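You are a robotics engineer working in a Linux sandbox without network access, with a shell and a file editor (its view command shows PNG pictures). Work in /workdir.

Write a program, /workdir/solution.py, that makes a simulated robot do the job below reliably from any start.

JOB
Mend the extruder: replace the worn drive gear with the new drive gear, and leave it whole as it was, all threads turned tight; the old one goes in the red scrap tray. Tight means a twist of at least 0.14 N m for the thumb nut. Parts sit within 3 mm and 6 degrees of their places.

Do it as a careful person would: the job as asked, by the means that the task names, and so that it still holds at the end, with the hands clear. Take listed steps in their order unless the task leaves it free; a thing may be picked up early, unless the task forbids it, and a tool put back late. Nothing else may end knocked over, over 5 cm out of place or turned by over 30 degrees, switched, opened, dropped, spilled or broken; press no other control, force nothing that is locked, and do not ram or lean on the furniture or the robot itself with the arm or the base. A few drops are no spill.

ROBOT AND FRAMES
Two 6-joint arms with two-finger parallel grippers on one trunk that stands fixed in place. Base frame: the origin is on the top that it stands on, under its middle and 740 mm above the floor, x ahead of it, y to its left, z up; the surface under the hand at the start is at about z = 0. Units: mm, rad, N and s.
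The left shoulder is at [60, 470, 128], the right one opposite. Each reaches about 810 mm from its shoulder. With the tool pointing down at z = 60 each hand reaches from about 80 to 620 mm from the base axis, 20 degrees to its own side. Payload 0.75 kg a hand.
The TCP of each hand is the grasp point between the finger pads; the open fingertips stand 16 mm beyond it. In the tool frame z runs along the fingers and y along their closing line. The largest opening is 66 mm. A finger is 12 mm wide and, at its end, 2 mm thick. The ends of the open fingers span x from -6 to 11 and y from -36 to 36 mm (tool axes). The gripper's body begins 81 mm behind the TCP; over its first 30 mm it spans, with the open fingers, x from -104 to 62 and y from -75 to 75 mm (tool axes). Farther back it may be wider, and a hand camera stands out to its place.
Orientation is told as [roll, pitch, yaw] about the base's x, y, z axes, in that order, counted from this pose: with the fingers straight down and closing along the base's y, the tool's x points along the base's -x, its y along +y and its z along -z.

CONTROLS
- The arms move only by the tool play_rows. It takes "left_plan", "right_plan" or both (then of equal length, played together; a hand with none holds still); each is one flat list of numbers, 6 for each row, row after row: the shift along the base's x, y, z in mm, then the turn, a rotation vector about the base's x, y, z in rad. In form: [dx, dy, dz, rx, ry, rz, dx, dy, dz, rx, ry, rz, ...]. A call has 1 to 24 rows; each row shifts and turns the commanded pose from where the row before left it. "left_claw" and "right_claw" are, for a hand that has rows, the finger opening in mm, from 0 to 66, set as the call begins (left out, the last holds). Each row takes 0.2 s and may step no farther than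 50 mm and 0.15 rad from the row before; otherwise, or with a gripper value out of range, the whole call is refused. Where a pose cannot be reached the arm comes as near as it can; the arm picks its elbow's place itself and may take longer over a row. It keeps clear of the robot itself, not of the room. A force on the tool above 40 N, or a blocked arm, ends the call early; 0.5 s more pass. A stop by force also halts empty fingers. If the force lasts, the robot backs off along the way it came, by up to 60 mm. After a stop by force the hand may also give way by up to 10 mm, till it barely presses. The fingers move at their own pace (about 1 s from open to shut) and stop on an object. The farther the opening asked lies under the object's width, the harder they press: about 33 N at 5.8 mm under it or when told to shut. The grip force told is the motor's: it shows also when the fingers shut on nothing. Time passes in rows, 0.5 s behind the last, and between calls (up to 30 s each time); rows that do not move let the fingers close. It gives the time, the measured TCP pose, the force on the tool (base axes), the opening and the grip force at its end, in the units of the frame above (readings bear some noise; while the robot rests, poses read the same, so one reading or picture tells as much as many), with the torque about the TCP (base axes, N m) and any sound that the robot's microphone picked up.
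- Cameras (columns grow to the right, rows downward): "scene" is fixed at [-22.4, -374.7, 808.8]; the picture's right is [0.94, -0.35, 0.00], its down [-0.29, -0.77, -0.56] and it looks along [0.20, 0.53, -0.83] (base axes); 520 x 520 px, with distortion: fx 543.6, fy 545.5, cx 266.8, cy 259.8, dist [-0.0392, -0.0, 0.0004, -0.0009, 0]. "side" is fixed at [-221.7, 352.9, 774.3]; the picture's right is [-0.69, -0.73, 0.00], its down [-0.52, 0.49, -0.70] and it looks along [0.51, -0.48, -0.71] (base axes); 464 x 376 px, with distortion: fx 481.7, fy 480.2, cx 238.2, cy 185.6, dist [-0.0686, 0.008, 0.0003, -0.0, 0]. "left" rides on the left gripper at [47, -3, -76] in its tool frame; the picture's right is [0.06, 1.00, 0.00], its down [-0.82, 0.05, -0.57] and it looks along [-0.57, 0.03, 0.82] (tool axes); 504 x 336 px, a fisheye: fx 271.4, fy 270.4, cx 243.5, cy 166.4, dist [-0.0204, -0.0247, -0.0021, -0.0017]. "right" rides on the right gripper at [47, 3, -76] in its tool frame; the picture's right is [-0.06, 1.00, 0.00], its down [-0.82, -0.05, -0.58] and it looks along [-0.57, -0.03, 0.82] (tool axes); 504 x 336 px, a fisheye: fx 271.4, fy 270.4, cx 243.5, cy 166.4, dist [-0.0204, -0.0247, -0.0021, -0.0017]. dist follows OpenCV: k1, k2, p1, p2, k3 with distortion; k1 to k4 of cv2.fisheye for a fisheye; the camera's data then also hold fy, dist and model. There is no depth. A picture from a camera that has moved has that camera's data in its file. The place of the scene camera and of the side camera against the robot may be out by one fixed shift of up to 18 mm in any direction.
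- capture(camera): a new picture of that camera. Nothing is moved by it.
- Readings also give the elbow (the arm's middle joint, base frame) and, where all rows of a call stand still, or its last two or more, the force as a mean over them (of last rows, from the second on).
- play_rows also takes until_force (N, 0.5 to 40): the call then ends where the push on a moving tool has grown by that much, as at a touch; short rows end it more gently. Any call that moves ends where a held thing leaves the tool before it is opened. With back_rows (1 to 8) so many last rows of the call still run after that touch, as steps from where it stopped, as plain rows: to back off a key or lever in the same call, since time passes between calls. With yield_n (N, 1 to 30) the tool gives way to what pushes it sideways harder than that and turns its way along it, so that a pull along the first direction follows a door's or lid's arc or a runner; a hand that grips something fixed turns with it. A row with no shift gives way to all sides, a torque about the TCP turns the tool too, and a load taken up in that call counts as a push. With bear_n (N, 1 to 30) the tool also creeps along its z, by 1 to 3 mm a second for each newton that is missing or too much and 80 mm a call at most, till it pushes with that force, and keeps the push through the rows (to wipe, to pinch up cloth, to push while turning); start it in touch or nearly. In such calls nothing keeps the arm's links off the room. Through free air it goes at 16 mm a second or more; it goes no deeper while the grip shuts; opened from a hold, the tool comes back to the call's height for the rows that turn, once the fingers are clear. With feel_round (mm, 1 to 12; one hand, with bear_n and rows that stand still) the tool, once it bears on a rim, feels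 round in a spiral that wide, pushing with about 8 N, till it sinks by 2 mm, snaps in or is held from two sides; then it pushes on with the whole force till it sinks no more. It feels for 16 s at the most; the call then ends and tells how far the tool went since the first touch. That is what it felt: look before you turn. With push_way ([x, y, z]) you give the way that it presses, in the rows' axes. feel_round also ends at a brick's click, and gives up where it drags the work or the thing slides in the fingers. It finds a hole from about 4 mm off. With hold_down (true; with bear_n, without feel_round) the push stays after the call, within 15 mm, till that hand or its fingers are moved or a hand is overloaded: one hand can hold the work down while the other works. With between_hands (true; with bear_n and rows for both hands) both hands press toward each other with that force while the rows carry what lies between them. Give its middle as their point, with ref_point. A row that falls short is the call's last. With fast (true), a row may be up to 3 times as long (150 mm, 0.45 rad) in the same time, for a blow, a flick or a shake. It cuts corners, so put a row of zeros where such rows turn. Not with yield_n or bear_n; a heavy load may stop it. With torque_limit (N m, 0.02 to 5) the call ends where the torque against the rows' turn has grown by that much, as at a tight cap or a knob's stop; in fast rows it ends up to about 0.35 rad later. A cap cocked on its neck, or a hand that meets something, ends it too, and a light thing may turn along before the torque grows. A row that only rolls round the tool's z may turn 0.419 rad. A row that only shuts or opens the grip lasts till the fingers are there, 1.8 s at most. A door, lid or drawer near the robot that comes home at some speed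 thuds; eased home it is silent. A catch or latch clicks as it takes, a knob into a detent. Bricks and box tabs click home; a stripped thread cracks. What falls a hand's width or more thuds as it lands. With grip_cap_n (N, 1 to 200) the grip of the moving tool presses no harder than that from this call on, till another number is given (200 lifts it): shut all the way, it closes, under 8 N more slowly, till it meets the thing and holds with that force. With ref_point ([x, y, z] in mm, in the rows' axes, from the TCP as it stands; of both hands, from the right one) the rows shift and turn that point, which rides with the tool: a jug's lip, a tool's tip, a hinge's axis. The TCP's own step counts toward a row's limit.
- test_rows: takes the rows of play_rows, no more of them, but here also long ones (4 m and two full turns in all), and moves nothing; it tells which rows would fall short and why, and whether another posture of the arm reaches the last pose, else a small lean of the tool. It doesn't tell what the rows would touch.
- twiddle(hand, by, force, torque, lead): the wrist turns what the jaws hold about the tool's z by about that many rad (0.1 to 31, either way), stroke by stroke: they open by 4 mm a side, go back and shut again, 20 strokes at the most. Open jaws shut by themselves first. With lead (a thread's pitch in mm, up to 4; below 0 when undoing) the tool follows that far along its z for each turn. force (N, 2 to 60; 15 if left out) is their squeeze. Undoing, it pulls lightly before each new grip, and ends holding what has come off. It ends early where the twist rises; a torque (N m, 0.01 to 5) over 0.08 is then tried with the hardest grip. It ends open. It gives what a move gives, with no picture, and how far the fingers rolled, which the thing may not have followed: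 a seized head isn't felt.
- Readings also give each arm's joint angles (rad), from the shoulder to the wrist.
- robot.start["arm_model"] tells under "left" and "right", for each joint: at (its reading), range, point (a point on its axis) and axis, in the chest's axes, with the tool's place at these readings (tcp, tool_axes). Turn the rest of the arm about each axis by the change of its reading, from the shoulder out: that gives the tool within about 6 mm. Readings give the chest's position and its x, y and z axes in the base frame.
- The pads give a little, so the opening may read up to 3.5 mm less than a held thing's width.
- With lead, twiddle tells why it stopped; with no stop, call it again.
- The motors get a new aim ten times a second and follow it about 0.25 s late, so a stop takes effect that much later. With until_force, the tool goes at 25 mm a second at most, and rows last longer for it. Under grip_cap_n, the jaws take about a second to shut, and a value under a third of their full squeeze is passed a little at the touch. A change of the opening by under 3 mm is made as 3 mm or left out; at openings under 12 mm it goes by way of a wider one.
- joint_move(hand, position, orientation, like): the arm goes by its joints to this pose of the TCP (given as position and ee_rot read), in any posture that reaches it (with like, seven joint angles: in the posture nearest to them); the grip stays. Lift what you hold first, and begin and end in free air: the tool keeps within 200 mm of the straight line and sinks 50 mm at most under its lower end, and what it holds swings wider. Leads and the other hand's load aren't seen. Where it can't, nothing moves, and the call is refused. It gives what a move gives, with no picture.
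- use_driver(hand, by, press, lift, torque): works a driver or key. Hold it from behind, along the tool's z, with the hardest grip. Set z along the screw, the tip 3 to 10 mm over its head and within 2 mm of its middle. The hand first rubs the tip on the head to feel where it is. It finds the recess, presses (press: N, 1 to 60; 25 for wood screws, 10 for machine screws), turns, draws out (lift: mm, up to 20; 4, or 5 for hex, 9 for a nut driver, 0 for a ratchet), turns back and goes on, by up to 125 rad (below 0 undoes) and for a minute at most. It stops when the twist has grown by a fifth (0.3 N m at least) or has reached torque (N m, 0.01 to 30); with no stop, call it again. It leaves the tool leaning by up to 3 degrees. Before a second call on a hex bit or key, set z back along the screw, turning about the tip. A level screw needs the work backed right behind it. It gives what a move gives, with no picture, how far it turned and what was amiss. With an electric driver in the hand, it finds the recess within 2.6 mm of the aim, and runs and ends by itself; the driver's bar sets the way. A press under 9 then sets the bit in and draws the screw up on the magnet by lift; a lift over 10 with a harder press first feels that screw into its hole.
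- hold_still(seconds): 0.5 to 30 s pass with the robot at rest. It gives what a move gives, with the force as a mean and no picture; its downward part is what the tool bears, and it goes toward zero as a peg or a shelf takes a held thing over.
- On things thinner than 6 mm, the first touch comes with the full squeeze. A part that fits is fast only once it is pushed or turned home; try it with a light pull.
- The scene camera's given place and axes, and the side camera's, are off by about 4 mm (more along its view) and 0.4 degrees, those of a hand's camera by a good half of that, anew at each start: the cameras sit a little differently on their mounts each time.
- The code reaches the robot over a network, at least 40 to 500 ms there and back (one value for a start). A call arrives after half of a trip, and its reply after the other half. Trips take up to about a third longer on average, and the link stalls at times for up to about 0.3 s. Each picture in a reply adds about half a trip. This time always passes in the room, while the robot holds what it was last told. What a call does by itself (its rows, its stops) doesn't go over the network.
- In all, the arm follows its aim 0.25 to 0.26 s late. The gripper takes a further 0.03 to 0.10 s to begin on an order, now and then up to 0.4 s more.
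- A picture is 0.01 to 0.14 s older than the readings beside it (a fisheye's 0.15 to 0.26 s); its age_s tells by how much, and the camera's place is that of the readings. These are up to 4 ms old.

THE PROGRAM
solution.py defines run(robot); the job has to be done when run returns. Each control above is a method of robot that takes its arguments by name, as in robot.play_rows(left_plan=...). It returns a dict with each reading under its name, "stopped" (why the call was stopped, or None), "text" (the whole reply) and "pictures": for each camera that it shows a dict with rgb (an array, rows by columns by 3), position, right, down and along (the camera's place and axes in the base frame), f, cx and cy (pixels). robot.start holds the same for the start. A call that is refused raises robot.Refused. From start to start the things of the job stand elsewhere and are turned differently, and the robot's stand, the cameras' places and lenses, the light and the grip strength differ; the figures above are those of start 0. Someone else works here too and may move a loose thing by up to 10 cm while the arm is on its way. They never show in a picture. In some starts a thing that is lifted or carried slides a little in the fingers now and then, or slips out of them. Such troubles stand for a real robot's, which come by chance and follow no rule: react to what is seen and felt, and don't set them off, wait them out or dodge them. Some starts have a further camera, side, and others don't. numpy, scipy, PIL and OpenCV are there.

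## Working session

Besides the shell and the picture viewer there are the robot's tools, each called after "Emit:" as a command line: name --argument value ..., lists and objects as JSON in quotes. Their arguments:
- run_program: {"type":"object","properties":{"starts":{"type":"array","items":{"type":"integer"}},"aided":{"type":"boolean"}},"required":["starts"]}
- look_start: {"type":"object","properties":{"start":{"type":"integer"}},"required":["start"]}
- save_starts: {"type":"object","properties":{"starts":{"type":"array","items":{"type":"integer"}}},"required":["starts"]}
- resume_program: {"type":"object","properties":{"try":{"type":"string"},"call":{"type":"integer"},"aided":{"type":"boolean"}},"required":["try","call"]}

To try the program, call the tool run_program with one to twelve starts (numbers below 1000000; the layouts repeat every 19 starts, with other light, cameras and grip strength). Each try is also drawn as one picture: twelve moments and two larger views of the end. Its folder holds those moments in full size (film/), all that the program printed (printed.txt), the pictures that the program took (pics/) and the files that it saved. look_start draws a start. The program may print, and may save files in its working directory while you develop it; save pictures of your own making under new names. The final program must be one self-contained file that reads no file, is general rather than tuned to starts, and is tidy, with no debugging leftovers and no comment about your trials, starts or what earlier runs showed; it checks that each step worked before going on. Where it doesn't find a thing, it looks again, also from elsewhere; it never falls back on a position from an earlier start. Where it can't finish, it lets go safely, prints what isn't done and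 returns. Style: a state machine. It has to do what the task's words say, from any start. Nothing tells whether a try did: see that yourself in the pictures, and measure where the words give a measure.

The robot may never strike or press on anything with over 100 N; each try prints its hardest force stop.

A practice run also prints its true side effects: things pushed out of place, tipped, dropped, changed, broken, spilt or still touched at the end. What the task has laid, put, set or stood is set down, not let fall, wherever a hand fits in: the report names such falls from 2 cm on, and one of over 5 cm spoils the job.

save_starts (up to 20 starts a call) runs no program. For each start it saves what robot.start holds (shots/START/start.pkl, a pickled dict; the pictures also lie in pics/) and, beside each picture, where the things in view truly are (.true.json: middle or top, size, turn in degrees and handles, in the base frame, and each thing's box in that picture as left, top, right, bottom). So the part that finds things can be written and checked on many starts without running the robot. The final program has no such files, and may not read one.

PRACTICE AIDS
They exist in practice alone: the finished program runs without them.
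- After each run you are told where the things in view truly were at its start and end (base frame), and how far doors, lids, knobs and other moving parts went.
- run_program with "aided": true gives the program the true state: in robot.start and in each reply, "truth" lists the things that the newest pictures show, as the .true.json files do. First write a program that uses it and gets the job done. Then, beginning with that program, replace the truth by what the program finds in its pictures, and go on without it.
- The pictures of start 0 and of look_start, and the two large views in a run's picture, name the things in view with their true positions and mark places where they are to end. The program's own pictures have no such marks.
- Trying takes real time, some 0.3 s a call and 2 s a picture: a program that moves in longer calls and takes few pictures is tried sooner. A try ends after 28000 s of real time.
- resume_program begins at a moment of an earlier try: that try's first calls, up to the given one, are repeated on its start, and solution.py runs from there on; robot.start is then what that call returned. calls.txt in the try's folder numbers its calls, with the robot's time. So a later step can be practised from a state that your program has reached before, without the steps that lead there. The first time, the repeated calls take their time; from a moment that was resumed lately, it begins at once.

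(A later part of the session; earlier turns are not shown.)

```bash
cd /workdir; cat src/p40*.py
```

```text
# ---------------------------------------------------------------- the bench

class Part:
    """A part of the extruder. `where` is "fitted", "started" (a nut that is not tight), "askew" (on its post,
    but not as it should be), "held", "loose", "lost" or "scrapped". `pose` is in the tool's frame while it is
    held, else in the base frame. On its post it lies `offset` off its seat, in the extruder's axes."""

    KINDS = {  # colour, width, height, height of the grip's middle, square
        "nut": ("orange", 21.1, 14.1, 9.5, False), "fan": ("black", 49.8, 11, 6.5, True),
        "spacer": ("white", 12, 11, 6.5, False), "sink": ("white", 50.1, 12, 7, True),
        "worn": ("black", 15.5, 18, 13.2, False), "gear": ("gold", 15.5, 18, 13.2, False)}

    def __init__(self, name, kind, seat, twist=0.0, where="fitted"):
        self.name, self.kind, self.shape = name, kind, SHAPES[kind]
        self.colour, self.width, self.height, self.hold, self.square = self.KINDS[kind]
        self.radius = self.width / 2 * (np.sqrt(2) if self.square else 1)
        self.middle = np.array([0, 0, self.height / 2])
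        self.pad = np.array([0.0 if kind == "nut" else 2.5, 0, 11])
        self.on_shaft = kind in ("gear", "worn")
        self.post_tip = SHAFT_TIP if self.on_shaft else STUD_TIP
        self.span = self.width
        self.seat = pose(seat, yaw_turn(twist))
        self.where, self.pose, self.hand, self.in_doubt = where, None, None, False
        self.offset, self.not_at, self.tried = np.zeros(3), [], []

    @property
    def opening(self):
        return min(66.0, self.span + 15)

    def is_on_post(self):
        return self.where in ("fitted", "started", "askew")

    def centre(self):
        return place(self.pose, self.middle)

    def take(self, hand, T):
        """Notes that the hand has gripped the part at pose T; the pads square it up between them."""
        local = inverse(hand.tool()) @ T
        middle, rotation, closing = place(local, self.middle) * (1, 0, 1), local[:3, :3], np.array([0, 1.0, 0])
        if self.square or self.span != self.width:
            face = max(np.r_[rotation.T, -rotation.T], key=lambda normal: normal[1])
            rotation = turn(np.cross(face, closing)) @ rotation
        else:
            axis = unit(rotation[:, 2] * (1, 0, 1))
            rotation = np.c_[closing, np.cross(axis, closing), axis]
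        self.where, self.hand, self.pose = "held", hand, pose(middle, rotation) @ pose(-self.middle)

    def is_between(self, hand):
        return self.span - 4.5 < hand.opening < self.span + 2

    def grips(self, T):
        """The yaws of the tool at which the fingers can close on the part at pose T, each with the span between them."""
        if not self.square and abs(T[2, 2]) > 0.7:
            return [(yaw, self.width) for yaw in np.arange(24) * 15 * DEG]
        faces = T[:3, :2].T if self.square else [np.cross(UP, T[:3, 2])]
        faces = [(face, self.width) for face in faces] + [(T[:3, 2], self.height)]
        return [(np.arctan2(face[1], face[0]) + side * np.pi / 2, span)
                for face, span in faces if abs(face[2]) < 0.5 for side in (1, -1)]

    def flipped(self, T):
        return T @ pose(self.middle, turn((np.pi, 0, 0))) @ pose(-self.middle)

    def lacking(self, T):
        """How many quarter turns the part, at pose T, is from standing as it has to."""
        return 0 if self.kind == "worn" else int(round(np.arccos(np.clip(T[2, 2], -1, 1)) / (np.pi / 2)))

    def found_at(self, T):
        """Notes the part as loose at pose T. Of the turns that have the same outline, it keeps that nearest
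        to its last; which of them is true stays in doubt until the part has been seen from near."""
        if self.pose is not None:
            last = self.pose[:3, :3]
            if self.kind != "nut" and T[:3, 2] @ last[:, 2] < 0:
                T = self.flipped(T)
            between = T[:3, :3].T @ last
            spin = np.arctan2(between[1, 0] - between[0, 1], between[0, 0] + between[1, 1])
            T = T @ pose(rotation=yaw_turn(spin - self.square * wrap(spin, np.pi / 2)))
        self.where, self.pose, self.in_doubt = "loose", T, self.kind not in ("spacer", "worn")

    def lose(self):
        """Notes that the part is to be sought elsewhere than at its pose."""
        self.where = "lost"
        self.not_at.append(self.centre())

    def grasp(self, T, rotation):
        """The tool's pose, turned as given, with its pads on the part at pose T."""
        centre, heights = place(T, self.middle), self.heights(T)
        if T[2, 2] > 0.7:
            centre[2] = heights.min() + self.hold
        else:
            centre += T[:3, 2] * (1, 1, 0) * (abs(T[:3, 2] @ rotation[:, 1]) < 0.7) * min(3.0, self.hold + 1 - self.middle[2])
            centre[2] = max(centre[2] + 1, heights.max() - 12)
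        tool = pose(centre, rotation) @ pose(-self.pad)
        return raised(tool, max(0.0, heights.min() + 2.2 - place(tool, BLADE)[:, 2].min()))

    def heights(self, T):
        return place(T, self.shape.edges(np.zeros(3))[:, :3])[:, 2]

    def resting(self, point, rotation, floor=0.0):
        """The pose, turned as given, in which the part rests on the floor with its middle over the point."""
        T = pose((point[0], point[1], 0), rotation) @ pose(-self.middle)
        return raised(T, floor - self.heights(T).min())

    def ways_to_lie(self):
        """Turns that between them come near the outline of every way in which the part can rest."""
        flat = [yaw_turn(yaw) for yaw in np.arange(4 if self.square else 1) * np.pi / 8]
        flat += [turn((np.pi, 0, 0))] * (self.kind == "nut")
        yaws = np.arange(16 if self.kind == "nut" else 8) * np.pi / 8
        return flat + [yaw_turn(yaw) @ turn((np.pi / 2, 0, 0)) for yaw in yaws]


def leaning(yaw, lean):
    """The tool's turn; a lean above 0 lowers the side that bears the camera."""
    return yaw_turn(yaw) @ turn((0, -lean, 0)) @ TOOL_DOWN


def upright_lean(in_tool):
    """The lean of the tool at which a part, turned as given in the tool's frame, stands upright."""
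    return np.arctan2(-in_tool[0, 2], -in_tool[2, 2])


def resting_lean(in_tool):
    """The lean at which to set a held part down, and the quarter turns that it then lacks to stand upright."""
    if abs(in_tool[1, 2]) > 0.7:
        return wrap(np.arctan2(-in_tool[0, 0], -in_tool[2, 0]), np.pi / 2), 1
    for quarters in (0, 1, -1, 2):
        lean = wrap(upright_lean(in_tool) - quarters * np.pi / 2)
        if LEANS[0] - 8 * DEG < lean < LEANS[1] + 8 * DEG:
            return np.clip(lean, *LEANS), abs(quarters)


def extruder_signs(view, camera):
    """Where a picture shows the fan's hub with the nuts beside it, and at which yaw of the extruder."""
    hub = TopView.mean(TopView(view, camera, 86).of(view.colours["teal"]), 8)
    nuts = TopView.mean(TopView(view, camera, 97).of(view.colours["orange"]), 8)
    yaws = np.arange(-np.pi / 2, np.pi / 2, 7.5 * DEG)
    pairs = np.array([sum(np.roll(nuts, np.round(-(yaw_turn(yaw)[:2, :2] @ stud) / TopView.CELL).astype(int), (0, 1))
                          for stud in STUDS) for yaw in yaws])
    return hub * pairs.max(axis=0) / 2, yaws[pairs.argmax(axis=0)]


def find_tray(view, camera):
    """The pose of the red tray in a picture, which may hide some of it, and the share of it that shows."""
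    top = TopView(view, camera, 22)
    votes = np.where(top.of(view.colours["red"]) > 0.5, 1.0, -1.0 * top.seen).astype(np.float32)
    span = np.arange(-33, 34) * TopView.CELL
    offsets, found = np.stack(np.meshgrid(span, span, indexing="ij"), axis=-1), []
    for yaw in np.arange(0, 180, 4) * DEG:
        inside = np.all(np.abs(offsets @ yaw_turn(yaw)[:2, :2]) < TRAY_HALF, axis=-1).astype(np.float32)
        shares = cv2.filter2D(votes, -1, inside / inside.sum(), borderType=cv2.BORDER_CONSTANT)
        found.append((pose((*TopView.GRID.reshape(-1, 2)[shares.argmax()], 0), yaw_turn(yaw)), shares.max()))
    return max(found, key=lambda fit: fit[1])


def fit_loose(view, camera, part, T, covers, reach, yaw=6.0):
    """Fits a part that rests near pose T; gives its pose and how well that agrees, from 0 to 1."""
    prior = doubt((4, 4, 1.5), (1, 1, yaw), camera[:3, :3].T)
    fit = fit_shape(view, part.shape, inverse(camera) @ T, prior, reach, covers, part.middle)
    found = camera @ fit.seen
    spin = turn_of(found[:3, :3] @ T[:3, :3].T)[2] if part.square or abs(T[2, 2]) < 0.7 else 0.0
    level = pose(place(found, part.middle), yaw_turn(spin) @ T[:3, :3]) @ pose(-part.middle)
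    return level, fit.agreement * min(1.0, fit.count / 25)


def colour_share(view, seen, part):
    """How much of the part's colour the picture has within its outline."""
    points = 0.7 * part.shape.edges(np.zeros(3))[::3, :3] + 0.3 * part.middle
    return np.minimum(view.sample(view.colours[part.colour], view.project(place(seen, points))[None]), 1).mean()


def face_signs(view, seen, part):
    """Reads the end face of a part that is turned to the camera. Gives whether the pose takes it for the top,
    how much it looks like the top (above 1: it does), and whether its fins run crosswise; None if it shows badly."""
    top = seen[:3, 2] @ place(seen, part.middle) < 0
    face = (seen if top else part.flipped(seen)) @ pose((0, 0, part.height))
    if unit(face[:3, 3]) @ face[:3, 2] > -0.6 or np.linalg.norm(face[:3, 3]) > 150:
        return None

    def colours(x, y):
        points = place(face, np.stack(np.broadcast_arrays(x, y, 0.0), axis=-1))
        pixels = view.project(points.reshape(-1, 3)).reshape(points.shape[:2] + (2,))
        return np.log(view.sample(view.rgb, pixels) + 20)

    angles = np.linspace(0, 2 * np.pi, 208, endpoint=False)

    def rings(*radii):
        return colours(np.outer(radii, np.cos(angles)), np.outer(radii, np.sin(angles)))

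    if part.kind == "fan":  # a teal hub
        return top, np.median(rings(2, 4, 6) @ (-1, 1, 0)) / 0.25, False
    if part.kind == "nut":  # no collar
        steps = np.abs(np.diff(rings(3.8, 4.4, 5, 5.6, 6.2, 6.8).mean(axis=2), 2, axis=0)).max(axis=0)
        return top, 0.13 / np.percentile(steps, 80), False
    if part.kind == "sink":  # fins
        span = np.arange(-12, 12, 0.5)
        light = colours(span[:, None], span).mean(axis=2)
        ripples = [np.abs(np.fft.rfft(np.diff(light.mean(axis=axis))))[6:9].max() for axis in (1, 0)]
        return top, max(ripples) / 0.3, ripples[1] > ripples[0]
    rim = rings(7.1, 7.35, 7.6, 7.85, 8.1).mean(axis=0)  # teeth
    rim -= ndimage.gaussian_filter1d(rim, 4, axis=0, mode="wrap")
    power = (np.abs(np.fft.rfft(np.tanh(rim / (2 * rim.std(axis=0))), axis=0)) ** 2).sum(axis=1)
    return top, power[GEAR_TEETH - 1:GEAR_TEETH + 2].max() / power[GEAR_TEETH + np.r_[-9:-3, 4:10]].mean() / 3.6, False


def likely_spots(view, camera, part, floor, allowed):
    """Points of the allowed cells at which a picture shows something like the part, on the bench with open ground round it."""
    top = TopView(view, camera, floor + 0.6 * part.height)
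    bare = view.bare()
    likeness = np.minimum(view.colours[part.colour] * (2 if part.kind == "sink" else 1), 1)
    image = top.of((1 - bare) * likeness)
    score = TopView.mean(image, 0.45 * part.width)
    if floor == 0:
        score -= TopView.mean(image, part.radius + 14, part.radius + 5)
        ground = top.of(np.maximum(bare, view.colours["red"]))
        ring = [TopView.mean(cells, part.radius + 20, part.radius + 8) for cells in (ground, top.seen)]
        score *= ramp(ring[0] / (ring[1] + 0.05), 0.1, 0.85)
    return TopView.peaks(score * allowed, 0.12, 3)


class Bench:
    """What is known of the bench top: where it is bare, and what stands on it."""

    def __init__(self, gauge, parts):
        self.gauge, self.parts = gauge, parts
        self.tray, self.tray_vagueness = None, np.inf
        self.bare_votes, self.votes = np.zeros((2,) + TopView.GRID.shape[:2])
        self.fixtures = np.zeros(TopView.GRID.shape[:2], bool)

    def mask_extruder(self, view, camera):
        seen = inverse(camera) @ self.gauge.site()
        for limits in EXTRUDER_ROOM.box_array:
            view.mask(place(seen, filled([(x, y, z) for x in limits[0] for y in limits[1] for z in limits[2]])), 2)

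    def take_in(self, view, camera):
        """Adds what a picture shows of the bare mat; steep and recent views count most."""
        self.mask_extruder(view, camera)
        top = TopView(view, camera, 0)
        weight = top.seen * top.steepness ** 6
        self.bare_votes += weight * (top.of(view.bare()) - 0.5 * self.bare_votes)
        self.votes += weight * (1 - 0.5 * self.votes)

    def bare(self):
        return self.bare_votes > 0.62 * self.votes

    def unknown(self):
        """The cells that are neither bare nor taken by a thing whose shape is known."""
        known = self.over_tray(TopView.GRID, 20) | TopView.round(self.gauge.state[:2], 80) | TopView.round(np.zeros(2), 90)
        for part in self.loose_parts():
            known = known | TopView.round(part.centre(), part.radius + 14)
        return ~self.bare() & ~known

    def backdrop(self):
        """Heights for the big things behind the work, which count as leaning back like the leaflet; else -50."""
        big = TopView.mean(self.fixtures & (TopView.GRID[..., 0] > 260), 20) > 0.75
        behind = np.logical_or.accumulate(TopView.mean(big, 17) > 0.01, axis=0)
        return np.where(behind, np.minimum(20 + 2.3 * TopView.CELL * np.cumsum(behind, axis=0), 280), -50)

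    def note_tray(self, view, camera, anyway=False):
        """Takes the tray's pose from a picture that shows it, unless a nearer or fuller one has shown it."""
        found, share = find_tray(view, camera)
        vagueness = np.linalg.norm(camera[:3, 3] - found[:3, 3]) + 600 * (1 - share)
        if share > 0.45 and (anyway or self.tray is None or vagueness < self.tray_vagueness):
            self.tray, self.tray_vagueness = found, vagueness
            self.fixtures &= ~self.over_tray(TopView.GRID, 20)
        return share > 0.45

    def loose_parts(self, but=None):
        return [part for part in self.parts if part.where in ("loose", "scrapped") and part is not but]

    def over_tray(self, points, margin=0.0):
        if self.tray is None:
            return np.zeros(np.shape(points)[:-1], bool)
        local = (np.asarray(points)[..., :2] - self.tray[:2, 3]) @ self.tray[:2, :2]
        return np.all(np.abs(local) < TRAY_HALF + margin, axis=-1)

    def deck(self):
        """The height of the extruder's top face as it now stands."""
        return max([PLATE_TOP] + [part.seat[2, 3] + part.height for part in self.parts if part.square and part.is_on_post()])

    def cover(self, camera, but=None):
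        return self.assembly(but), inverse(camera) @ self.gauge.site()

    def assembly(self, but=None):
        shape = FRAME
        for part in self.parts:
            if part.is_on_post() and part is not but:
                shape = shape + part.shape.shifted(*(part.seat[:3, 3] + part.offset))
        return shape

    def free_room(self):
        """For each cell, how far off the nearest thing is."""
        taken = ~self.bare() | self.over_tray(TopView.GRID, 5) | TopView.round(np.zeros(2), 90)
        for part in self.loose_parts():
            taken = taken | TopView.round(part.centre(), part.radius)
        return ndimage.distance_transform_edt(~taken) * TopView.CELL

    def gap_gauge(self, part):
        """A function that tells how much room the gripper has in a pose and at an opening, the part aside.
        Things that are known only as not being the mat count as being higher the wider they are."""
        site = self.gauge.site()
        solids = [(TRUNK, np.eye(4)), (self.assembly() + STUD_ROOM, inverse(site))]
        solids += [(other.shape, inverse(other.pose)) for other in self.loose_parts(part)]
        solids += [(TRAY, inverse(self.tray))] if self.tray is not None else []
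        unknown = self.unknown()
        heights = np.where(unknown, 2 + 1.3 * TopView.CELL * ndimage.distance_transform_edt(unknown), -50)
        heights = np.maximum(heights, self.backdrop())

        def gap(T, opening):
            gaps = []
            for points, spare in ((place(T, both_fingers(opening)), 0), (place(T, GRIPPER_BODY), 2)):
                gaps += [shape.distance(place(back, points)) - spare for shape, back in solids]
                gaps.append((points[:, 2] - heights[TopView.cells(points)]).min() - spare + 5)
            return min(gaps)

        return gap

    def spot(self, view, camera, covers, part, on_deck=False):
        """Seeks a loose part in a picture, on the bench or on top of the extruder; gives its pose and how well that agrees."""
        site, deck = self.gauge.site(), self.deck()
        if on_deck:
            allowed = TopView.round(site[:2, 3], 36)
        else:
            self.mask_extruder(view, camera)
            allowed = TopView.round(np.array([100, 0]), 460) & (TopView.GRID[..., 0] < 440) & (self.backdrop() < 50)
        taken = [(other.centre(), other.radius + 3) for other in self.loose_parts(part)] + [(point, 12) for point in part.not_at]
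        taken += [(np.zeros(2), 45)] + [(place(site, other.seat[:3, 3]), other.radius) for other in self.parts
                  if on_deck and other.is_on_post() and other.seat[2, 3] >= deck]
        for point, radius in taken:
            allowed &= ~TopView.round(point, radius)
        found, cluttered = [(None, 0.0)], (TopView.mean(self.fixtures, 14) > 0.2) & (part.colour == "white")
        for point in likely_spots(view, camera, part, deck * on_deck, allowed):
            floor = deck if on_deck else TRAY_FLOOR * self.over_tray(point)
            for rotation in part.ways_to_lie():
                T, agreement = fit_loose(view, camera, part, part.resting(point, rotation, floor),
                                         covers + [self.cover(camera)], 12 if part.square else 5, yaw=12)
                centre = place(T, part.middle)
                has_room = self.assembly().distance(place(inverse(site), [centre])) > 0.3 * min(part.width, part.height)
                if has_room and allowed[TopView.cells(centre)]:
                    agreement *= ramp(colour_share(view, inverse(camera) @ T, part), 0.08, 0.25)
                    found.append((T, agreement * (0.75 if cluttered[TopView.cells(centre)] else 1)))
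        return max(found, key=lambda fit: fit[1])
```

```bash
cd /workdir; sed -n 1,420p src/p50*.py
```

```text
# ---------------------------------------------------------------- the job

Grasp = namedtuple("Grasp", "cost hand tool span opening part_pose lacking")


class Job:
    """The state machine. Each state is a method that does one step, checks it and gives the next state."""

    TRAVEL_HEIGHT = 138.0
    PITCH, THREAD = 0.7, 4.2
    TWIST, LEAST_TWIST = 0.21, 0.16
    SURE = 0.65
    MOST_TROUBLES, MOST_STEPS = 20, 300

    def __init__(self, robot):
        self.robot, self.gauge = robot, Gauge()
        self.hands = [Hand(robot, side, self.gauge) for side in ("left", "right")]
        self.worker, self.busy = None, None
        self.worn = Part("worn gear", "worn", (0, 0, 31), twist=28 * DEG)
        self.gear = Part("new gear", "gear", (0, 0, 31), twist=28 * DEG, where="lost")
        self.stack = ([Part("heat sink", "sink", (0, 0, 52))]
                      + [Part("spacer", "spacer", (x, y, 64)) for x, y in STUDS]
                      + [Part("fan", "fan", (0, 0, 75))]
                      + [Part("thumb nut", "nut", (x, y, 86)) for x, y in STUDS])
        self.bench = Bench(self.gauge, [self.worn, self.gear] + self.stack)
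        self.part, self.troubles, self.surveyed = None, [], False
        self.wrist_frictions = []

    def run(self):
        state = self.prepare
        for _ in range(self.MOST_STEPS):
            try:
                state = state()
            except (Trouble, self.robot.Refused) as trouble:
                self.troubles.append(str(trouble))
                state = self.recover
            if state is None:
                return
            if len(self.troubles) >= self.MOST_TROUBLES:
                break
        self.give_up()

    # -- states that get to know the bench

    def prepare(self):
        for hand in self.hands:
            hand.get_in_step()
            for x in (0, -40, 30):
                hand.move(pose((x, 0, 0)) @ hand.home, opening=66)
                if hand.find_mount() > 0.85:
                    break
            if hand.mount_agreement < 0.6:
                raise Trouble("the %s camera does not show its fingers" % hand.side)
        return self.locate

    def locate(self):
        """Finds the extruder."""
        total, best, yaws = np.zeros((3,) + TopView.GRID.shape[:2])
        for x, y in ((0, 0), (-60, 120), (30, 200)):
            views = [View(self.robot.capture(camera=name)["pictures"][name])
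                     for name in ("scene", "side") if name in self.robot.start["pictures"]]
            for hand in self.hands:
                self.travel(hand, pose((x, -hand.sign * y, 0)) @ hand.home)
                views.append(hand.look())
            for view in views:
                score, yaw = extruder_signs(view, view.told)
                total += ndimage.maximum_filter(score, 17) ** 2
                yaws, best = np.where(score > best, yaw, yaws), np.maximum(best, score)
            for point in TopView.peaks(cv2.GaussianBlur(total, (0, 0), 4), 0.02, 2):
                near = best * TopView.round(point, 25)
                self.gauge.state[:3] = np.r_[point, yaws.flat[near.argmax()]]
                if self.confirm_site(self.nearer_hand()):
                    self.worker = self.busy
                    return self.survey
        raise Trouble("the extruder is not to be seen")

    def survey(self):
        """Maps the bench, looks out for the tray and the new gear, and picks the arm for the work."""
        helper = next(hand for hand in self.hands if hand is not self.worker)
        views = []
        for hand in (self.worker, helper):
            if hand is helper and not self.calibrate(helper):
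                raise Trouble("the %s camera does not make out the extruder" % helper.side)
            for view in self.sweep(hand, 210):
                self.bench.note_tray(view, hand.camera())
                views.append((view, hand.camera(), hand.finger_covers()))
        self.bench.fixtures = self.bench.unknown()
        found, agreement = max((self.bench.spot(*view, self.gear) for view in views), key=lambda fit: fit[1])
        if agreement > self.SURE:
            self.gear.found_at(found)
        self.worker, self.surveyed = self.nearer_hand(), True
        return self.choose

    def choose(self):
        """Picks the step that brings the first open item forward."""
        self.note_if_scrapped()
        if not self.open_items():
            return self.inspect
        goal, part = self.open_items()[0]
        self.part = self.held_by(self.busy) or part
        if self.part is not part:
            return self.set_down
        if part.where == "lost":
            return self.search
        if part.where == "started" and goal == "fit":
            return self.screw_on
        if part.is_on_post():
            return self.unscrew if part.kind == "nut" else self.lift_off
        if goal == "scrap" and self.bench.tray is None and part.where == "loose":
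            return self.search_tray
        if part.where == "loose":
            return self.pick_up
        if goal == "scrap" and self.tray_place(part.hand) is not None:
            return self.scrap
        if goal == "fit" and part.hand is self.worker and self.is_held_well(part):
            return self.fit
        return self.set_down

    def search(self):
        """Looks for a part that is not where it was thought to be: first near there, then all over."""
        part = self.part
        near = part.centre() if part.pose is not None else None
        off_post = np.linalg.norm((near - self.seat_of(part)[:3, 3])[:2]) if near is not None else np.inf
        if off_post < 65 and self.search_extruder(part):
            return self.choose
        for hand, view in self.search_views(near):
            found, agreement = self.bench.spot(view, hand.camera(), hand.finger_covers(), part)
            if agreement > self.SURE:
                part.found_at(found)
                return self.choose
        part.not_at = []
        if off_post >= 65 and self.search_extruder(part):
            return self.choose
        if off_post < 25:
            part.where = "askew"
        raise Trouble("the %s is not to be seen" % part.name)

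    def search_tray(self):
        for hand, view in self.search_views(None):
            if self.bench.note_tray(view, hand.camera()):
                return self.choose
        raise Trouble("the scrap tray is not to be seen")

    # -- states that move parts

    def unscrew(self):
        hand, nut = self.worker, self.part
        low, high = self.reach_for_nut(nut)
        for stroke in range(30):
            self.grip_nut(nut, high)
            if stroke > 0 or nut.offset[2] < self.THREAD:
                nut.where = "started"
                self.turn_nut(nut, low)
            before = hand.tool()
            if hand.feel(raised(before, 9), 3, 4.5):
                return self.draw_off(self.seat_of(nut), before)
            hand.move(before, free=False)
            self.let_go_of_nut(nut)
        raise Trouble("a thumb nut does not come off")

    def lift_off(self):
        hand, part = self.worker, self.part
        part.span = part.width
        opening = part.width + 9 if part.on_shaft else part.opening
        rotation = self.handy_seat(part, inverse(part.grasp(np.eye(4), leaning(-np.pi / 2, 0))), True)[:3, :3]

        def grasp():
            return part.grasp(self.seat_of(part), self.gauge.site()[:3, :3] @ rotation @ leaning(-np.pi / 2, 0))

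        self.travel(hand, raised(grasp(), self.TRAVEL_HEIGHT - 10 - grasp()[2, 3]), opening)
        self.sight(hand)
        hand.move(raised(grasp(), 16), pace=8)
        self.sight(hand)
        hand.settle(raised(grasp(), 14), across=1.0, along=3)
        if not hand.feel(grasp(), 5, 4):
            raise Trouble("the fingers do not get down beside the " + part.name)
        hand.settle(grasp())
        self.grip_on(hand, part, self.seat_of(part))
        return self.draw_off(self.seat_of(part), hand.tool())

    def pick_up(self):
        part = self.part
        way = self.best_grasp(part, part.pose)
        if way is None:
            return self.make_room
        hand, rotation, part.pose, part.span = way.hand, way.tool[:3, :3], way.part_pose, way.span
        part.tried.append(rotation)
        self.travel(hand, way.tool @ pose((0, 0, -100)), part.opening)
        signs = []
        for back in (40, 12, None):
            before, view = part.pose, hand.look()
            if not self.find_again(hand, part, view):
                return self.choose
            signs.append(face_signs(view, inverse(hand.camera()) @ part.pose, part))
            spin = turn_of(part.pose[:3, :3] @ before[:3, :3].T)
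            rotation = turn(spin) @ rotation
            if back is not None:
                hand.move(part.grasp(part.pose, rotation) @ pose((0, 0, -back)), pace=back / 3)
        self.check_side(part, [sign for sign in signs if sign is not None])
        grasp = part.grasp(part.pose, rotation)
        if way.opening < part.opening:
            hand.grip(way.opening)
        hand.settle(grasp @ pose((0, 0, -9)), across=1.0, along=3)
        if not hand.feel(grasp, 5, 4, grasp[:3, 2]):
            raise Trouble("the fingers do not get down beside the " + part.name)
        hand.settle(grasp, across=1.0, along=1.0, tries=3)
        self.grip_on(hand, part, part.pose)
        part.take(hand, part.pose)
        if not hand.feel(raised(hand.tool(), 25), 9, 7):
            raise Trouble("the %s sticks" % part.name)
        self.check_hold(part)
        part.tried = []
        return self.choose

    def make_room(self):
        """Turns to a loose part that lies so near the wanted one that the fingers cannot get at it."""
        part = self.part
        gaps = {other: np.linalg.norm(other.centre() - part.centre()) - other.radius - part.radius
                for other in self.bench.loose_parts(part) if other.where == "loose"}
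        for other in sorted(gaps, key=gaps.get):
            if gaps[other] < 20 and self.best_grasp(other, other.pose) is not None:
                self.part = other
                return self.pick_up
        part.lose()
        raise Trouble("there is no way to grasp the " + part.name)

    def set_down(self):
        part = self.part
        hand = part.hand
        target = self.parking_place(part)
        self.travel(hand, raised(target, 100))
        self.bench.take_in(self.look_past(hand, part), hand.camera())
        if self.bench.free_room()[TopView.cells(place(target @ part.pose, part.middle))] < part.radius + 2:
            return self.set_down
        self.let_down(part, target, 0.0)
        return self.choose

    def scrap(self):
        part = self.part
        hand = part.hand
        for _ in range(4):
            target = self.tray_place(hand)
            if target is None:
                return self.choose
            self.travel(hand, raised(target, 115))
            before = self.bench.tray
            views = (self.look_past(hand, part) for _ in self.standpoints(hand))
            if not any(self.bench.note_tray(view, hand.camera(), True) for view in views):
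                self.bench.tray = None
                return self.choose
            if np.linalg.norm(self.bench.tray[:2, 3] - before[:2, 3]) < 12:
                break
        self.let_down(part, self.tray_place(hand), TRAY_FLOOR)
        self.find_again(hand, part, hand.look())
        return self.choose

    def fit(self):
        """Threads the held part on its post or posts and guides it down to its seat."""
        hand, part = self.worker, self.part
        seat = self.handy_seat(part, part.pose, not part.square)
        tip = part.post_tip - seat[2, 3]

        def over_seat(height):
            return self.gauge.site() @ raised(seat, height) @ inverse(part.pose)

        def height():
            return -hand.miss(over_seat(0))[2]

        self.travel(hand, over_seat(STUD_TIP + 16 - seat[2, 3]))
        self.sight(hand, part)
        if part.on_shaft:
            hand.settle(over_seat(STUD_TIP + 10 - seat[2, 3]), across=1.5, along=4)
            hand.move(over_seat(tip + 14), pace=8)
            self.sight(hand, part)
        hand.move(over_seat(tip + 5), pace=4)
        self.sight(hand, part)
        if not self.is_held_well(part):
            hand.move(over_seat(STUD_TIP + 16 - seat[2, 3]), pace=8)
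            return self.choose
        hand.settle(over_seat(tip + 3), across=0.5)
        hand.feel(over_seat(tip - 8), 2.2, 3)
        if height() > tip - (5.5 if part.on_shaft else 2.5):
            hand.seek_hole()
        if height() > tip - 2.5 or np.hypot(*hand.miss(over_seat(0))[:2]) > 5:
            raise Trouble("the %s does not go on" % part.name)
        if part.kind == "nut":
            part.where, part.offset = "started", UP * self.THREAD
            return self.screw_on
        hand.feel(over_seat(-6), 3, 3.5)
        hand.relax()
        self.sight(hand, part)
        if height() > (9.5 if part.on_shaft else 2.5) or np.hypot(*hand.miss(over_seat(0))[:2]) > 4:
            raise Trouble("the %s does not go all the way down" % part.name)
        hand.grip(part.width + 9 if part.on_shaft else part.opening)
        part.where = "askew"
        hand.lift(30)
        return self.check_seat

    def screw_on(self):
        hand, nut = self.worker, self.part
        held = nut.is_between(hand)
        low, high = self.stroke_range(nut) if held else self.reach_for_nut(nut)
        wanted = self.TWIST
        for stroke in range(30):
            if stroke > 0 or not held:
                self.grip_nut(nut, low)
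            hand.move(raised(hand.tool(), -1), free=False)
            self.turn_nut(nut, high, pace=0.3, torque_limit=0.12)
            twist = self.tighten(high, wanted) if hand.stopped else 0.0
            self.let_go_of_nut(nut)
            if twist > wanted:
                nut.where, nut.offset = "askew", np.zeros(3)
                hand.lift(22)
                return self.check_seat
            if twist > 0.12:
                wanted = max(self.LEAST_TWIST, wanted - 0.015)
        nut.where = "askew"
        raise Trouble("a thumb nut does not get tight")

    # -- states that end a step or the job

    def check_seat(self):
        part = self.part
        self.worker.get_in_step()
        if not self.is_seated(part):
            raise Trouble("the %s does not sit in its place" % part.name)
        part.where = "fitted"
        return self.choose

    def inspect(self):
        """A last look at the whole extruder."""
        self.travel(self.worker, pose((0, -self.worker.sign * 60, -40)) @ self.viewpoint(self.worker), 66)
        for part in self.stack[-3:]:
            if not self.is_seated(part):
                part.where = "askew"
                raise Trouble("the %s does not sit in its place" % part.name)
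        return self.finish

    def finish(self):
        for hand in self.hands:
            self.travel(hand, hand.home)
        print("The new gear is fitted, the extruder is whole and tight, and the worn gear lies in the tray.")

    def recover(self):
        """Lets go of what is fixed, gets into free air, and finds out what the hands still hold."""
        for hand in self.hands if self.busy is None else [self.busy]:
            hand.bias, hand.stickiness = np.zeros((2, 6))
            hand.relax()
            hand.in_step = False
            part = self.held_by(hand)
            if part is not None and not part.is_between(hand):
                self.note_slip(part)
            elif part is not None and hand.tool()[2, 3] < self.TRAVEL_HEIGHT - 12:
                if not hand.feel(raised(hand.tool(), 12), 4, 7):
                    hand.relax()
                    self.note_slip(part)
                    part.lose()
            if self.held_by(hand) is None and self.part is not None:
                hand.grip(np.clip(self.part.span + 7, hand.opening, 66))
            if hand.tool()[2, 3] < self.TRAVEL_HEIGHT - 5:
                hand.lift(self.TRAVEL_HEIGHT - hand.tool()[2, 3])
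            hand.get_in_step()
        if self.worker is None:
            return self.prepare
        return self.choose if self.surveyed else self.survey

    def give_up(self):
        """Sets down what is held, draws the hands back, and tells what is left."""
        for step in (self.recover, self.set_down, lambda: self.travel(self.busy, self.busy.home)):
            try:
                if step != self.set_down or self.held_by(self.busy) is not None:
                    step()
            except (Trouble, self.robot.Refused):
                pass
        items = ["%s the %s" % (goal, part.name) for goal, part in self.open_items()] or ["the last check"]
        print("Not done: %s. Last trouble: %s." % (", ".join(items), (["too many steps"] + self.troubles)[-1]))

    # -- checks

    def open_items(self):
        """What is still to be done, in order."""
        items = [("scrap", self.worn)] if self.worn.where != "scrapped" else []
        items += [("fit", part) for part in [self.gear] + self.stack if part.where != "fitted"]
        level = items[0][1].seat[2, 3] if items else np.inf
        return [("take off", part) for part in self.stack[::-1] if part.seat[2, 3] > level and part.where != "loose"] + items

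    def held_by(self, hand):
        return next((part for part in self.bench.parts if part.where == "held" and part.hand is hand), None)

    @staticmethod
    def note_slip(part):
        part.where, part.pose, part.offset = "lost", part.hand.tool() @ part.pose, np.zeros(3)

    def note_if_scrapped(self):
        if self.worn.where == "loose" and self.bench.over_tray(self.worn.centre(), -2):
            self.worn.where = "scrapped"

    @staticmethod
    def is_held_well(part):
        """Whether the part stands upright enough in the fingers, and far enough out of them, to be fitted."""
        tips_over_foot = place(inverse(part.pose), BLADE[:2])[:, 2].min()
        return abs(upright_lean(part.pose)) < 7 * DEG and tips_over_foot > part.hold - 6.2

    def check_hold(self, part, view=None):
        """Measures how the part lies in the fingers."""
        hand = part.hand
        if not part.is_between(hand):
            raise Trouble("the %s has slipped out of the fingers" % part.name)
        view, to_camera, covers = view or hand.look(), inverse(hand.mount), hand.finger_covers()
        axes, expected = to_camera[:3, :3], to_camera @ part.pose
        fit = fit_shape(view, part.shape, expected, doubt((1, 0.4, 0.6), (0.4, 1, 0.4), axes), 0, covers, part.middle)
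        if fit.agreement < 0.7:
            slid = fit_shape(view, part.shape, expected, doubt((4, 0.5, 4), (0.5, 10, 0.5), axes), 14, covers, part.middle)
            fit = slid if slid.agreement > fit.agreement + 0.12 else fit
        if fit.agreement > 0.35:
            part.pose = hand.mount @ fit.seen

    def sight(self, hand, part=None):
```

```bash
cd /workdir; sed -n 420,800p src/p50*.py
```

```text
    def sight(self, hand, part=None):
        """Looks at the extruder to put the gauge right. The part, held or newly put on, is not relied on for it."""
        view, covers = hand.look(), hand.finger_covers()
        if part is not None and part.where == "held":
            self.check_hold(part, view)
            covers.append((part.shape, inverse(hand.mount) @ part.pose))
        elif part is not None:
            covers.append((part.shape, inverse(hand.camera()) @ self.seat_of(part)))
        shape = self.bench.assembly(part)
        if hand.sight_extruder(view, shape, covers) or hand.sight_extruder(view, shape, covers, 25):
            return view
        if part is not None and part.where == "lost":
            return view
        raise Trouble("the extruder cannot be made out")

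    def is_seated(self, part):
        """Measures how far a part on its post lies off its seat."""
        fits = []
        for _ in self.standpoints(self.worker):
            offset, agreement = self.fit_on_post(self.sight(self.worker, part), part, (0, 4, 8))
            seated = agreement > 0.2 and np.hypot(*offset[:2]) < 2.5 and offset[2] < 2.5
            fits.append((agreement + 0.15 * seated, seated, offset))
            if fits[-1][0] > 0.55:
                break
        _, seated, offset = max(fits, key=lambda fit: fit[0])
        part.offset = np.r_[np.clip(offset[:2], -1, 1) * part.square, 0 if seated else max(0, offset[2])]
        return seated

    def fit_on_post(self, view, part, rises):
        """The offset from its seat at which a view shows the part on its post, and how well that agrees."""
        camera, site = self.worker.camera(), self.gauge.site()
        covers = self.worker.finger_covers() + [self.bench.cover(camera, part)]
        play = 1.0 if part.square else 0.5
        prior = doubt((play, play, 1.5 if part.square else 3), (0.5, 0.5, 2), camera[:3, :3].T)
        fits = [fit_shape(view, part.shape, inverse(camera) @ site @ raised(part.seat, rise), prior, 0, covers, part.middle)
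                for rise in rises]
        fit = max(fits, key=lambda fit: fit.agreement + 0.1 * (fit is fits[0]))
        return (inverse(site) @ camera @ fit.seen)[:3, 3] - part.seat[:3, 3], fit.agreement * min(1.0, fit.count / 25)

    def find_again(self, hand, part, view):
        """Looks at a loose part. True if it lies about as thought; else its record is put right."""
        camera, covers, before = hand.camera(), hand.finger_covers(), part.pose
        found, agreement = fit_loose(view, camera, part, before, covers + [self.bench.cover(camera)], 16)
        if agreement < 0.75:
            other, better = self.bench.spot(view, camera, covers, part, part.heights(before).min() > PLATE_TOP - 5)
            if better > max(agreement + 0.1, 0.6):
                part.found_at(other)
                return np.linalg.norm(difference(part.pose, before) / (8, 8, 8, 0.3, 0.3, 0.3)) < 1
        if agreement < 0.45:
            part.lose()
            return False
        part.pose = found
        return True

    @staticmethod
    def check_side(part, signs):
        """Tells from near views of its face whether a part that was found lies the way round that it is thought to."""
        if part.in_doubt and signs:
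            looks_like_top = np.prod([max(likeness, 0.1) for _, likeness, _ in signs]) > 1
            taken_for_top, _, crosswise = signs[-1]
            if looks_like_top != taken_for_top:
                part.pose = part.flipped(part.pose)
                raise Trouble("the %s lies the other way up" % part.name)
            if looks_like_top and crosswise:
                part.pose = part.pose @ pose(rotation=yaw_turn(np.pi / 2))
                raise Trouble("the %s lies crosswise" % part.name)
            part.in_doubt = part.lacking(part.pose) > 0

    # -- ways of looking

    def viewpoint(self, hand):
        x, y = self.gauge.state[:2]
        return down((np.clip(x, 170, 260), y + hand.sign * 110, 200), hand.yaw)

    def calibrate(self, hand, reach=45):
        """Lets a hand whose errors are not yet known find the extruder, from afar and then from nearer."""
        self.travel(hand, self.viewpoint(hand))
        shape = self.bench.assembly()
        if not hand.sight_extruder(hand.look(), shape, hand.finger_covers(), reach, 0.55):
            return False
        self.travel(hand, pose((0, -hand.sign * 50, -30)) @ self.viewpoint(hand))
        return hand.sight_extruder(hand.look(), shape, hand.finger_covers(), 20, 0.55)

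    def confirm_site(self, hand):
        """Checks the guess at the extruder's place, and tells its front from its back."""
        if not self.calibrate(hand):
            return False
        view, shape, agreements = hand.look(), self.bench.assembly(), []
        for yaw in (0, np.pi):
            seen = inverse(hand.camera()) @ self.gauge.site() @ pose(rotation=yaw_turn(yaw))
            agreements.append(fit_shape(view, shape, seen, doubt(1, 0.5, np.eye(3)), 0, hand.finger_covers()).agreement)
        self.gauge.state[2] += np.pi * (agreements[1] > agreements[0] + 0.03)
        return True

    def sweep(self, hand, x):
        for y in (20, 125, 230, 335):
            target = down((x, hand.sign * y, 200), hand.yaw)
            if hand.reaches(target):
                self.travel(hand, target)
                view = hand.look()
                self.bench.take_in(view, hand.camera())
                yield view

    @staticmethod
    def standpoints(hand):
        """Halts where the hand is, and then a little farther back to either side."""
        start = hand.tool()
        yield
        for step in ((25, 0, -20), (-25, 0, -20)):
            if hand.reaches(start @ pose(step)):
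                hand.move(start @ pose((0, 0, step[2])), start @ pose(step))
                yield

    def search_extruder(self, part):
        """Looks whether a lost part has gone on its post, or lies on top of the extruder or beside it."""
        hand, site = self.worker, self.gauge.site()
        for yaw in (0, 0.8, -0.8):
            self.travel(hand, down((*site[:2, 3], self.TRAVEL_HEIGHT), hand.yaw + yaw) @ pose((20, 0, 0)), 66)
            view = self.sight(hand, part)
            offset, on_post = self.fit_on_post(view, part, np.arange(0, part.post_tip - part.seat[2, 3] + 2, 3.5))
            found, agreement = max((self.bench.spot(view, hand.camera(), hand.finger_covers(), part, on_deck)
                                    for on_deck in (True, False)), key=lambda fit: fit[1])
            if on_post > max(0.55, agreement - 0.15):
                part.where, part.offset = "askew", offset
                return True
            if agreement > self.SURE:
                part.found_at(found)
                return True
        return False

    def search_views(self, near):
        hands = sorted(self.hands, key=lambda hand: hand is not self.busy)
        if near is not None:
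            hand = hands[0]
            for aside, yaw in ((0, 0), (70, 0), (0, 0.7), (0, -0.7)):
                target = down((np.clip(near[0], 165, 290), near[1] + hand.sign * aside, 170), hand.yaw + yaw)
                if hand.reaches(target):
                    self.travel(hand, target, 66)
                    yield hand, hand.look()
        for x in (210, 290, 150):
            for hand in hands:
                self.travel(hand, hand.home, 66)
                for view in self.sweep(hand, x):
                    yield hand, view

    def look_past(self, hand, part):
        view = hand.look()
        self.check_hold(part, view)
        view.mask(place(inverse(hand.mount) @ part.pose, part.shape.edges(np.zeros(3))[:, :3]), 6)
        return view

    # -- choices of poses

    def nearer_hand(self):
        return min(self.hands, key=lambda hand: np.linalg.norm(hand.chain.shoulder[:2] - self.gauge.state[:2]))

    def seat_of(self, part):
        return self.gauge.site() @ pose(part.offset) @ part.seat

    def handy_seat(self, part, in_tool, any_way):
        """The part's seat, or that turned half round if the worker reaches it better so."""
        options = [part.seat, part.seat @ pose(rotation=yaw_turn(np.pi))]
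        tools = [self.gauge.site() @ seat @ inverse(in_tool) for seat in options]
        turned = [self.worker.awkwardness(tool) for tool in tools]
        return options[int(turned[0] > (turned[1] if any_way else 2.0))]

    def best_grasp(self, part, T):
        """The way to take a part at pose T with the most room and the fewest regrasps, or None."""
        gap, options = self.bench.gap_gauge(part), []
        for T in (T, part.flipped(T)) if part.kind == "spacer" else (T,):
            for lean in np.r_[np.array([0, -5, 5, -13, 13, -24, 24]) * DEG, LEANS]:
                for yaw, span in part.grips(T):
                    tool = part.grasp(T, leaning(yaw, lean))
                    lacking = part.lacking(T) and resting_lean(tool[:3, :3].T @ T[:3, :3])[1]
                    for play in (15, 7):
                        opening = min(66.0, span + play)
                        room = min(gap(tool @ pose((0, 0, -back)), opening) for back in (0, 50, 100))
                        if room > 2:
                            break
                    cost = 4 * max(0, 8 - room) + 25 * abs(lean) + 2 * (lean > 0) + 70 * lacking + 15 - play + 10 * (span != part.width)
                    cost += 6 * sum(np.linalg.norm(turn_of(tool[:3, :3] @ tried.T)) < 0.2 for tried in part.tried)
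                    options += [Grasp(cost + 2 * hand.awkwardness(tool) + 9 * (not self.can_finish(hand, part)) + 40 * (room < 0.5),
                                      hand, tool, span, opening, T, lacking) for hand in self.hands if room > -1]
        for grasp in sorted(options, key=lambda option: option.cost):
            ends = [grasp.tool, grasp.tool @ pose((0, 0, -100))]
            if grasp.hand.reaches(*ends, *[self.aloft(end) for end in ends]):
                return grasp
        return None

    def aloft(self, T):
        return raised(T, max(0.0, self.TRAVEL_HEIGHT - T[2, 3]))

    @staticmethod
    def off_trunk(hand, T):
        """A pose near T that is far enough from the trunk for the gripper to turn in it."""
        poses = [pose(np.r_[175 * unit(T[:2, 3] + (0, hand.sign * aside)), T[2, 3]], T[:3, :3]) for aside in (0, 40, 80)]
        return next((option for option in poses if hand.reaches(option)), T)

    def can_finish(self, hand, part):
        if part is not self.worn:
            return hand is self.worker
        nearer = self.bench.tray[:3, 3] + 12 * unit(hand.chain.shoulder - self.bench.tray[:3, 3])
        return hand.reaches(down((*nearer[:2], 145), hand.yaw))

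    def parking_place(self, part):
        """The tool's pose that sets the held part on a free spot, within reach of the hand that is to go on with it."""
        hand = part.hand
        taker = min(self.hands, key=lambda other: (part.kind == "worn" and self.bench.tray is not None
                                                   and not self.can_finish(other, part), other is not self.worker))
        (lean, lacking), room, gap = resting_lean(part.pose), self.bench.free_room(), self.bench.gap_gauge(part)
        lacking *= part.kind != "worn"
        wanted = np.array([200, hand.sign * 210 * (taker is hand)])
        spots = TopView.GRID[::6, ::6].reshape(-1, 2)
        spots = spots[(spots[:, 0] > 50) & (spots[:, 0] < 330) & (np.abs(spots[:, 1]) < 335)]
        spots = spots[np.argsort(np.linalg.norm((spots - wanted) * (1.5, 1), axis=1))]
        for spare, least_gap in ((26, 10), (16, 6), (8, 3), (4, 2)):
            for spot in spots[room[TopView.cells(spots)] > part.radius + spare][::3 if lacking else 1]:
                if spare > 4 and not taker.reaches(down((*spot, self.TRAVEL_HEIGHT), taker.yaw)):
                    continue
                for yaw in (0, 0.8, -0.8, 1.6, -1.6) if abs(lean) > 10 * DEG or lacking or spare < 10 else (0,):
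                    target = self.standing(part, spot, leaning(hand.yaw + yaw, lean), 0.0)
                    if gap(target, part.opening) > least_gap and hand.reaches(target, raised(target, 125)):
                        if not lacking or spare == 4 or self.can_right(part, target @ part.pose):
                            return target
        raise Trouble("there is no free spot for the " + part.name)

    def can_right(self, part, T):
        way = self.best_grasp(part, T)
        return way is not None and way.lacking < part.lacking(T)

    @staticmethod
    def standing(part, spot, rotation, floor):
        """The tool's pose, turned as given, at which the held part touches the floor at the spot."""
        return part.resting(spot, rotation @ part.pose[:3, :3], floor) @ inverse(part.pose)

    def tray_place(self, hand):
        """The tool's pose that stands the worn gear in the tray, or None if this hand cannot."""
        tray, part = self.bench.tray, self.worn
        if tray is None:
            return None
        gap, lean = self.bench.gap_gauge(part), resting_lean(part.pose)[0]
        for spot in place(tray, [(0, 0, 0), (24, 0, 0), (-24, 0, 0), (0, 14, 0), (0, -14, 0)]):
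            targets = [self.standing(part, spot, leaning(hand.yaw + yaw, lean), TRAY_FLOOR) for yaw in np.arange(-5, 6) * 0.35]
            for target in sorted(targets, key=lambda T: hand.awkwardness(T) - min(gap(T, part.opening), 14) / 3):
                if gap(target, part.opening) > 5 and hand.reaches(target, raised(target, 120)):
                    return target
        return None

    def stroke_range(self, nut):
        """The widest span of the wrist's angle over a nut in which the gripper keeps clear of the trunk."""
        hand = self.worker
        middle = nut.grasp(self.seat_of(nut), leaning(hand.yaw, 0))
        own = hand.angles_for(middle)[5] * hand.chain.spin
        angles = np.linspace(-hand.ROLL_LIMIT, hand.ROLL_LIMIT, 56)
        clear = [TRUNK.distance(place(middle @ pose(rotation=yaw_turn(angle - own)), GRIPPER_BODY)) > 10 for angle in angles]
        labels, count = ndimage.label(clear)
        if count == 0:
            raise Trouble("there is no room to turn a thumb nut")
        span = angles[labels == 1 + np.bincount(labels)[1:].argmax()]
        return span[0], span[-1]

    # -- motions

    def travel(self, hand, target, opening=None):
        """Goes up, across and down to the target. The other hand makes way first."""
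        if self.busy not in (None, hand):
            self.travel(self.busy, self.busy.home)
        self.busy = hand
        start = hand.tool()
        way = difference(target, start)
        stops = []
        if np.hypot(*way[:2]) > 12 or np.linalg.norm(way[3:]) > 0.3:
            stops = [self.aloft(start), self.aloft(target)]
            if np.linalg.norm(way[3:]) > 0.3:
                stops[1:1] = [self.off_trunk(hand, T) for T in stops if np.hypot(*T[:2, 3]) < 160]
            stops = [T for T in stops if min(np.linalg.norm(difference(T, end)[:3]) for end in (start, target)) > 2]
        hand.move(*stops, target, pace=30, opening=opening)

    def grip_on(self, hand, part, T):
        """Closes the fingers on the part, which should be at pose T."""
        hand.grip(0)
        if hand.opening < part.span - 4.5:
            part.where, part.pose = "lost", T
        if not part.is_between(hand):
            raise Trouble("the fingers did not close on the " + part.name)

    def draw_off(self, T, tool):
        """Draws the part, which lay at pose T when the tool was at `tool`, up off its post."""
        hand, part = self.worker, self.part
        part.take(hand, hand.tool() @ inverse(tool) @ T)
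        part.offset = np.zeros(3)
        if not hand.feel(raised(tool, part.post_tip + 6 - T[2, 3]), 6, 9):
            raise Trouble("the %s sticks" % part.name)
        hand.move(raised(tool, self.TRAVEL_HEIGHT - tool[2, 3]), pace=8)
        self.check_hold(part)
        return self.choose

    def let_down(self, part, target, floor):
        """Lowers the held part until it stands on the floor, lets go, and backs off."""
        hand, spot = part.hand, place(target @ part.pose, part.middle)
        hand.move(raised(target, 14), pace=15)
        self.check_hold(part)
        target = self.standing(part, spot, target[:3, :3], floor)
        hand.move(raised(target, 5), pace=4, free=False)
        if hand.feel(raised(target, -9), 1.5, 1.8):
            raise Trouble("the %s finds no footing" % part.name)
        if hand.miss(target)[2] < -6:
            self.bench.bare_votes[TopView.round(spot, part.radius)] = 0
            raise Trouble("something is in the way of the " + part.name)
        hand.relax()
        T = hand.tool() @ part.pose
        hand.grip(part.opening)
        upward = max(np.r_[T[:3, :3].T, -T[:3, :3].T], key=lambda axis: axis[2])
        level = turn(np.cross(upward, UP)) @ T[:3, :3]
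        part.where, part.pose = "loose", part.resting(place(T, part.middle), level, part.heights(T).min())
        hand.lift(35)

    def reach_for_nut(self, nut):
        """Brings the open fingers over a nut on its stud; gives the span in which the wrist may turn."""
        hand = self.worker
        self.travel(hand, raised(nut.grasp(self.seat_of(nut), leaning(hand.yaw, 0)), 28), nut.opening)
        self.sight(hand)
        hand.move(raised(nut.grasp(self.seat_of(nut), leaning(hand.yaw, 0)), 10), pace=6)
        return self.stroke_range(nut)

    def grip_nut(self, nut, angle):
        """Turns the open fingers back to the wrist's angle, centres them on the stud and grips the nut."""
        hand = self.worker
        hand.roll(angle - hand.wrist(), torque_limit=0.35)
        if hand.stopped:
            raise Trouble("the open fingers have met something")
        self.wrist_frictions.append(abs(hand.twist()))
        self.sight(hand)
        rotation = hand.tool()[:3, :3]
        hand.settle(nut.grasp(self.seat_of(nut), turn(np.cross(rotation[:, 2], -UP)) @ rotation), 1.0, 1.5, 4)
        self.grip_on(hand, nut, self.seat_of(nut))

    def turn_nut(self, nut, angle, **options):
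        hand, start = self.worker, self.worker.wrist()
        hand.roll(angle - start, **options)
        nut.offset[2] = np.clip(nut.offset[2] - self.PITCH * (hand.wrist() - start) / (2 * np.pi), 0, self.THREAD)

    def tighten(self, limit, wanted):
        """Turns the gripped nut on in short steps; gives the highest twist that two steps running have met."""
        hand, last, best = self.worker, 0.0, 0.0
        for _ in range(15):
            if best > wanted or hand.wrist() > limit:
                break
            hand.roll(0.07)
            twist = hand.twist() - np.mean(self.wrist_frictions)
            last, best = twist, max(best, min(last, twist))
        return best

    def let_go_of_nut(self, nut):
        self.worker.grip(nut.opening)
        self.worker.lift(8)


def run(robot):
    Job(robot).run()
```

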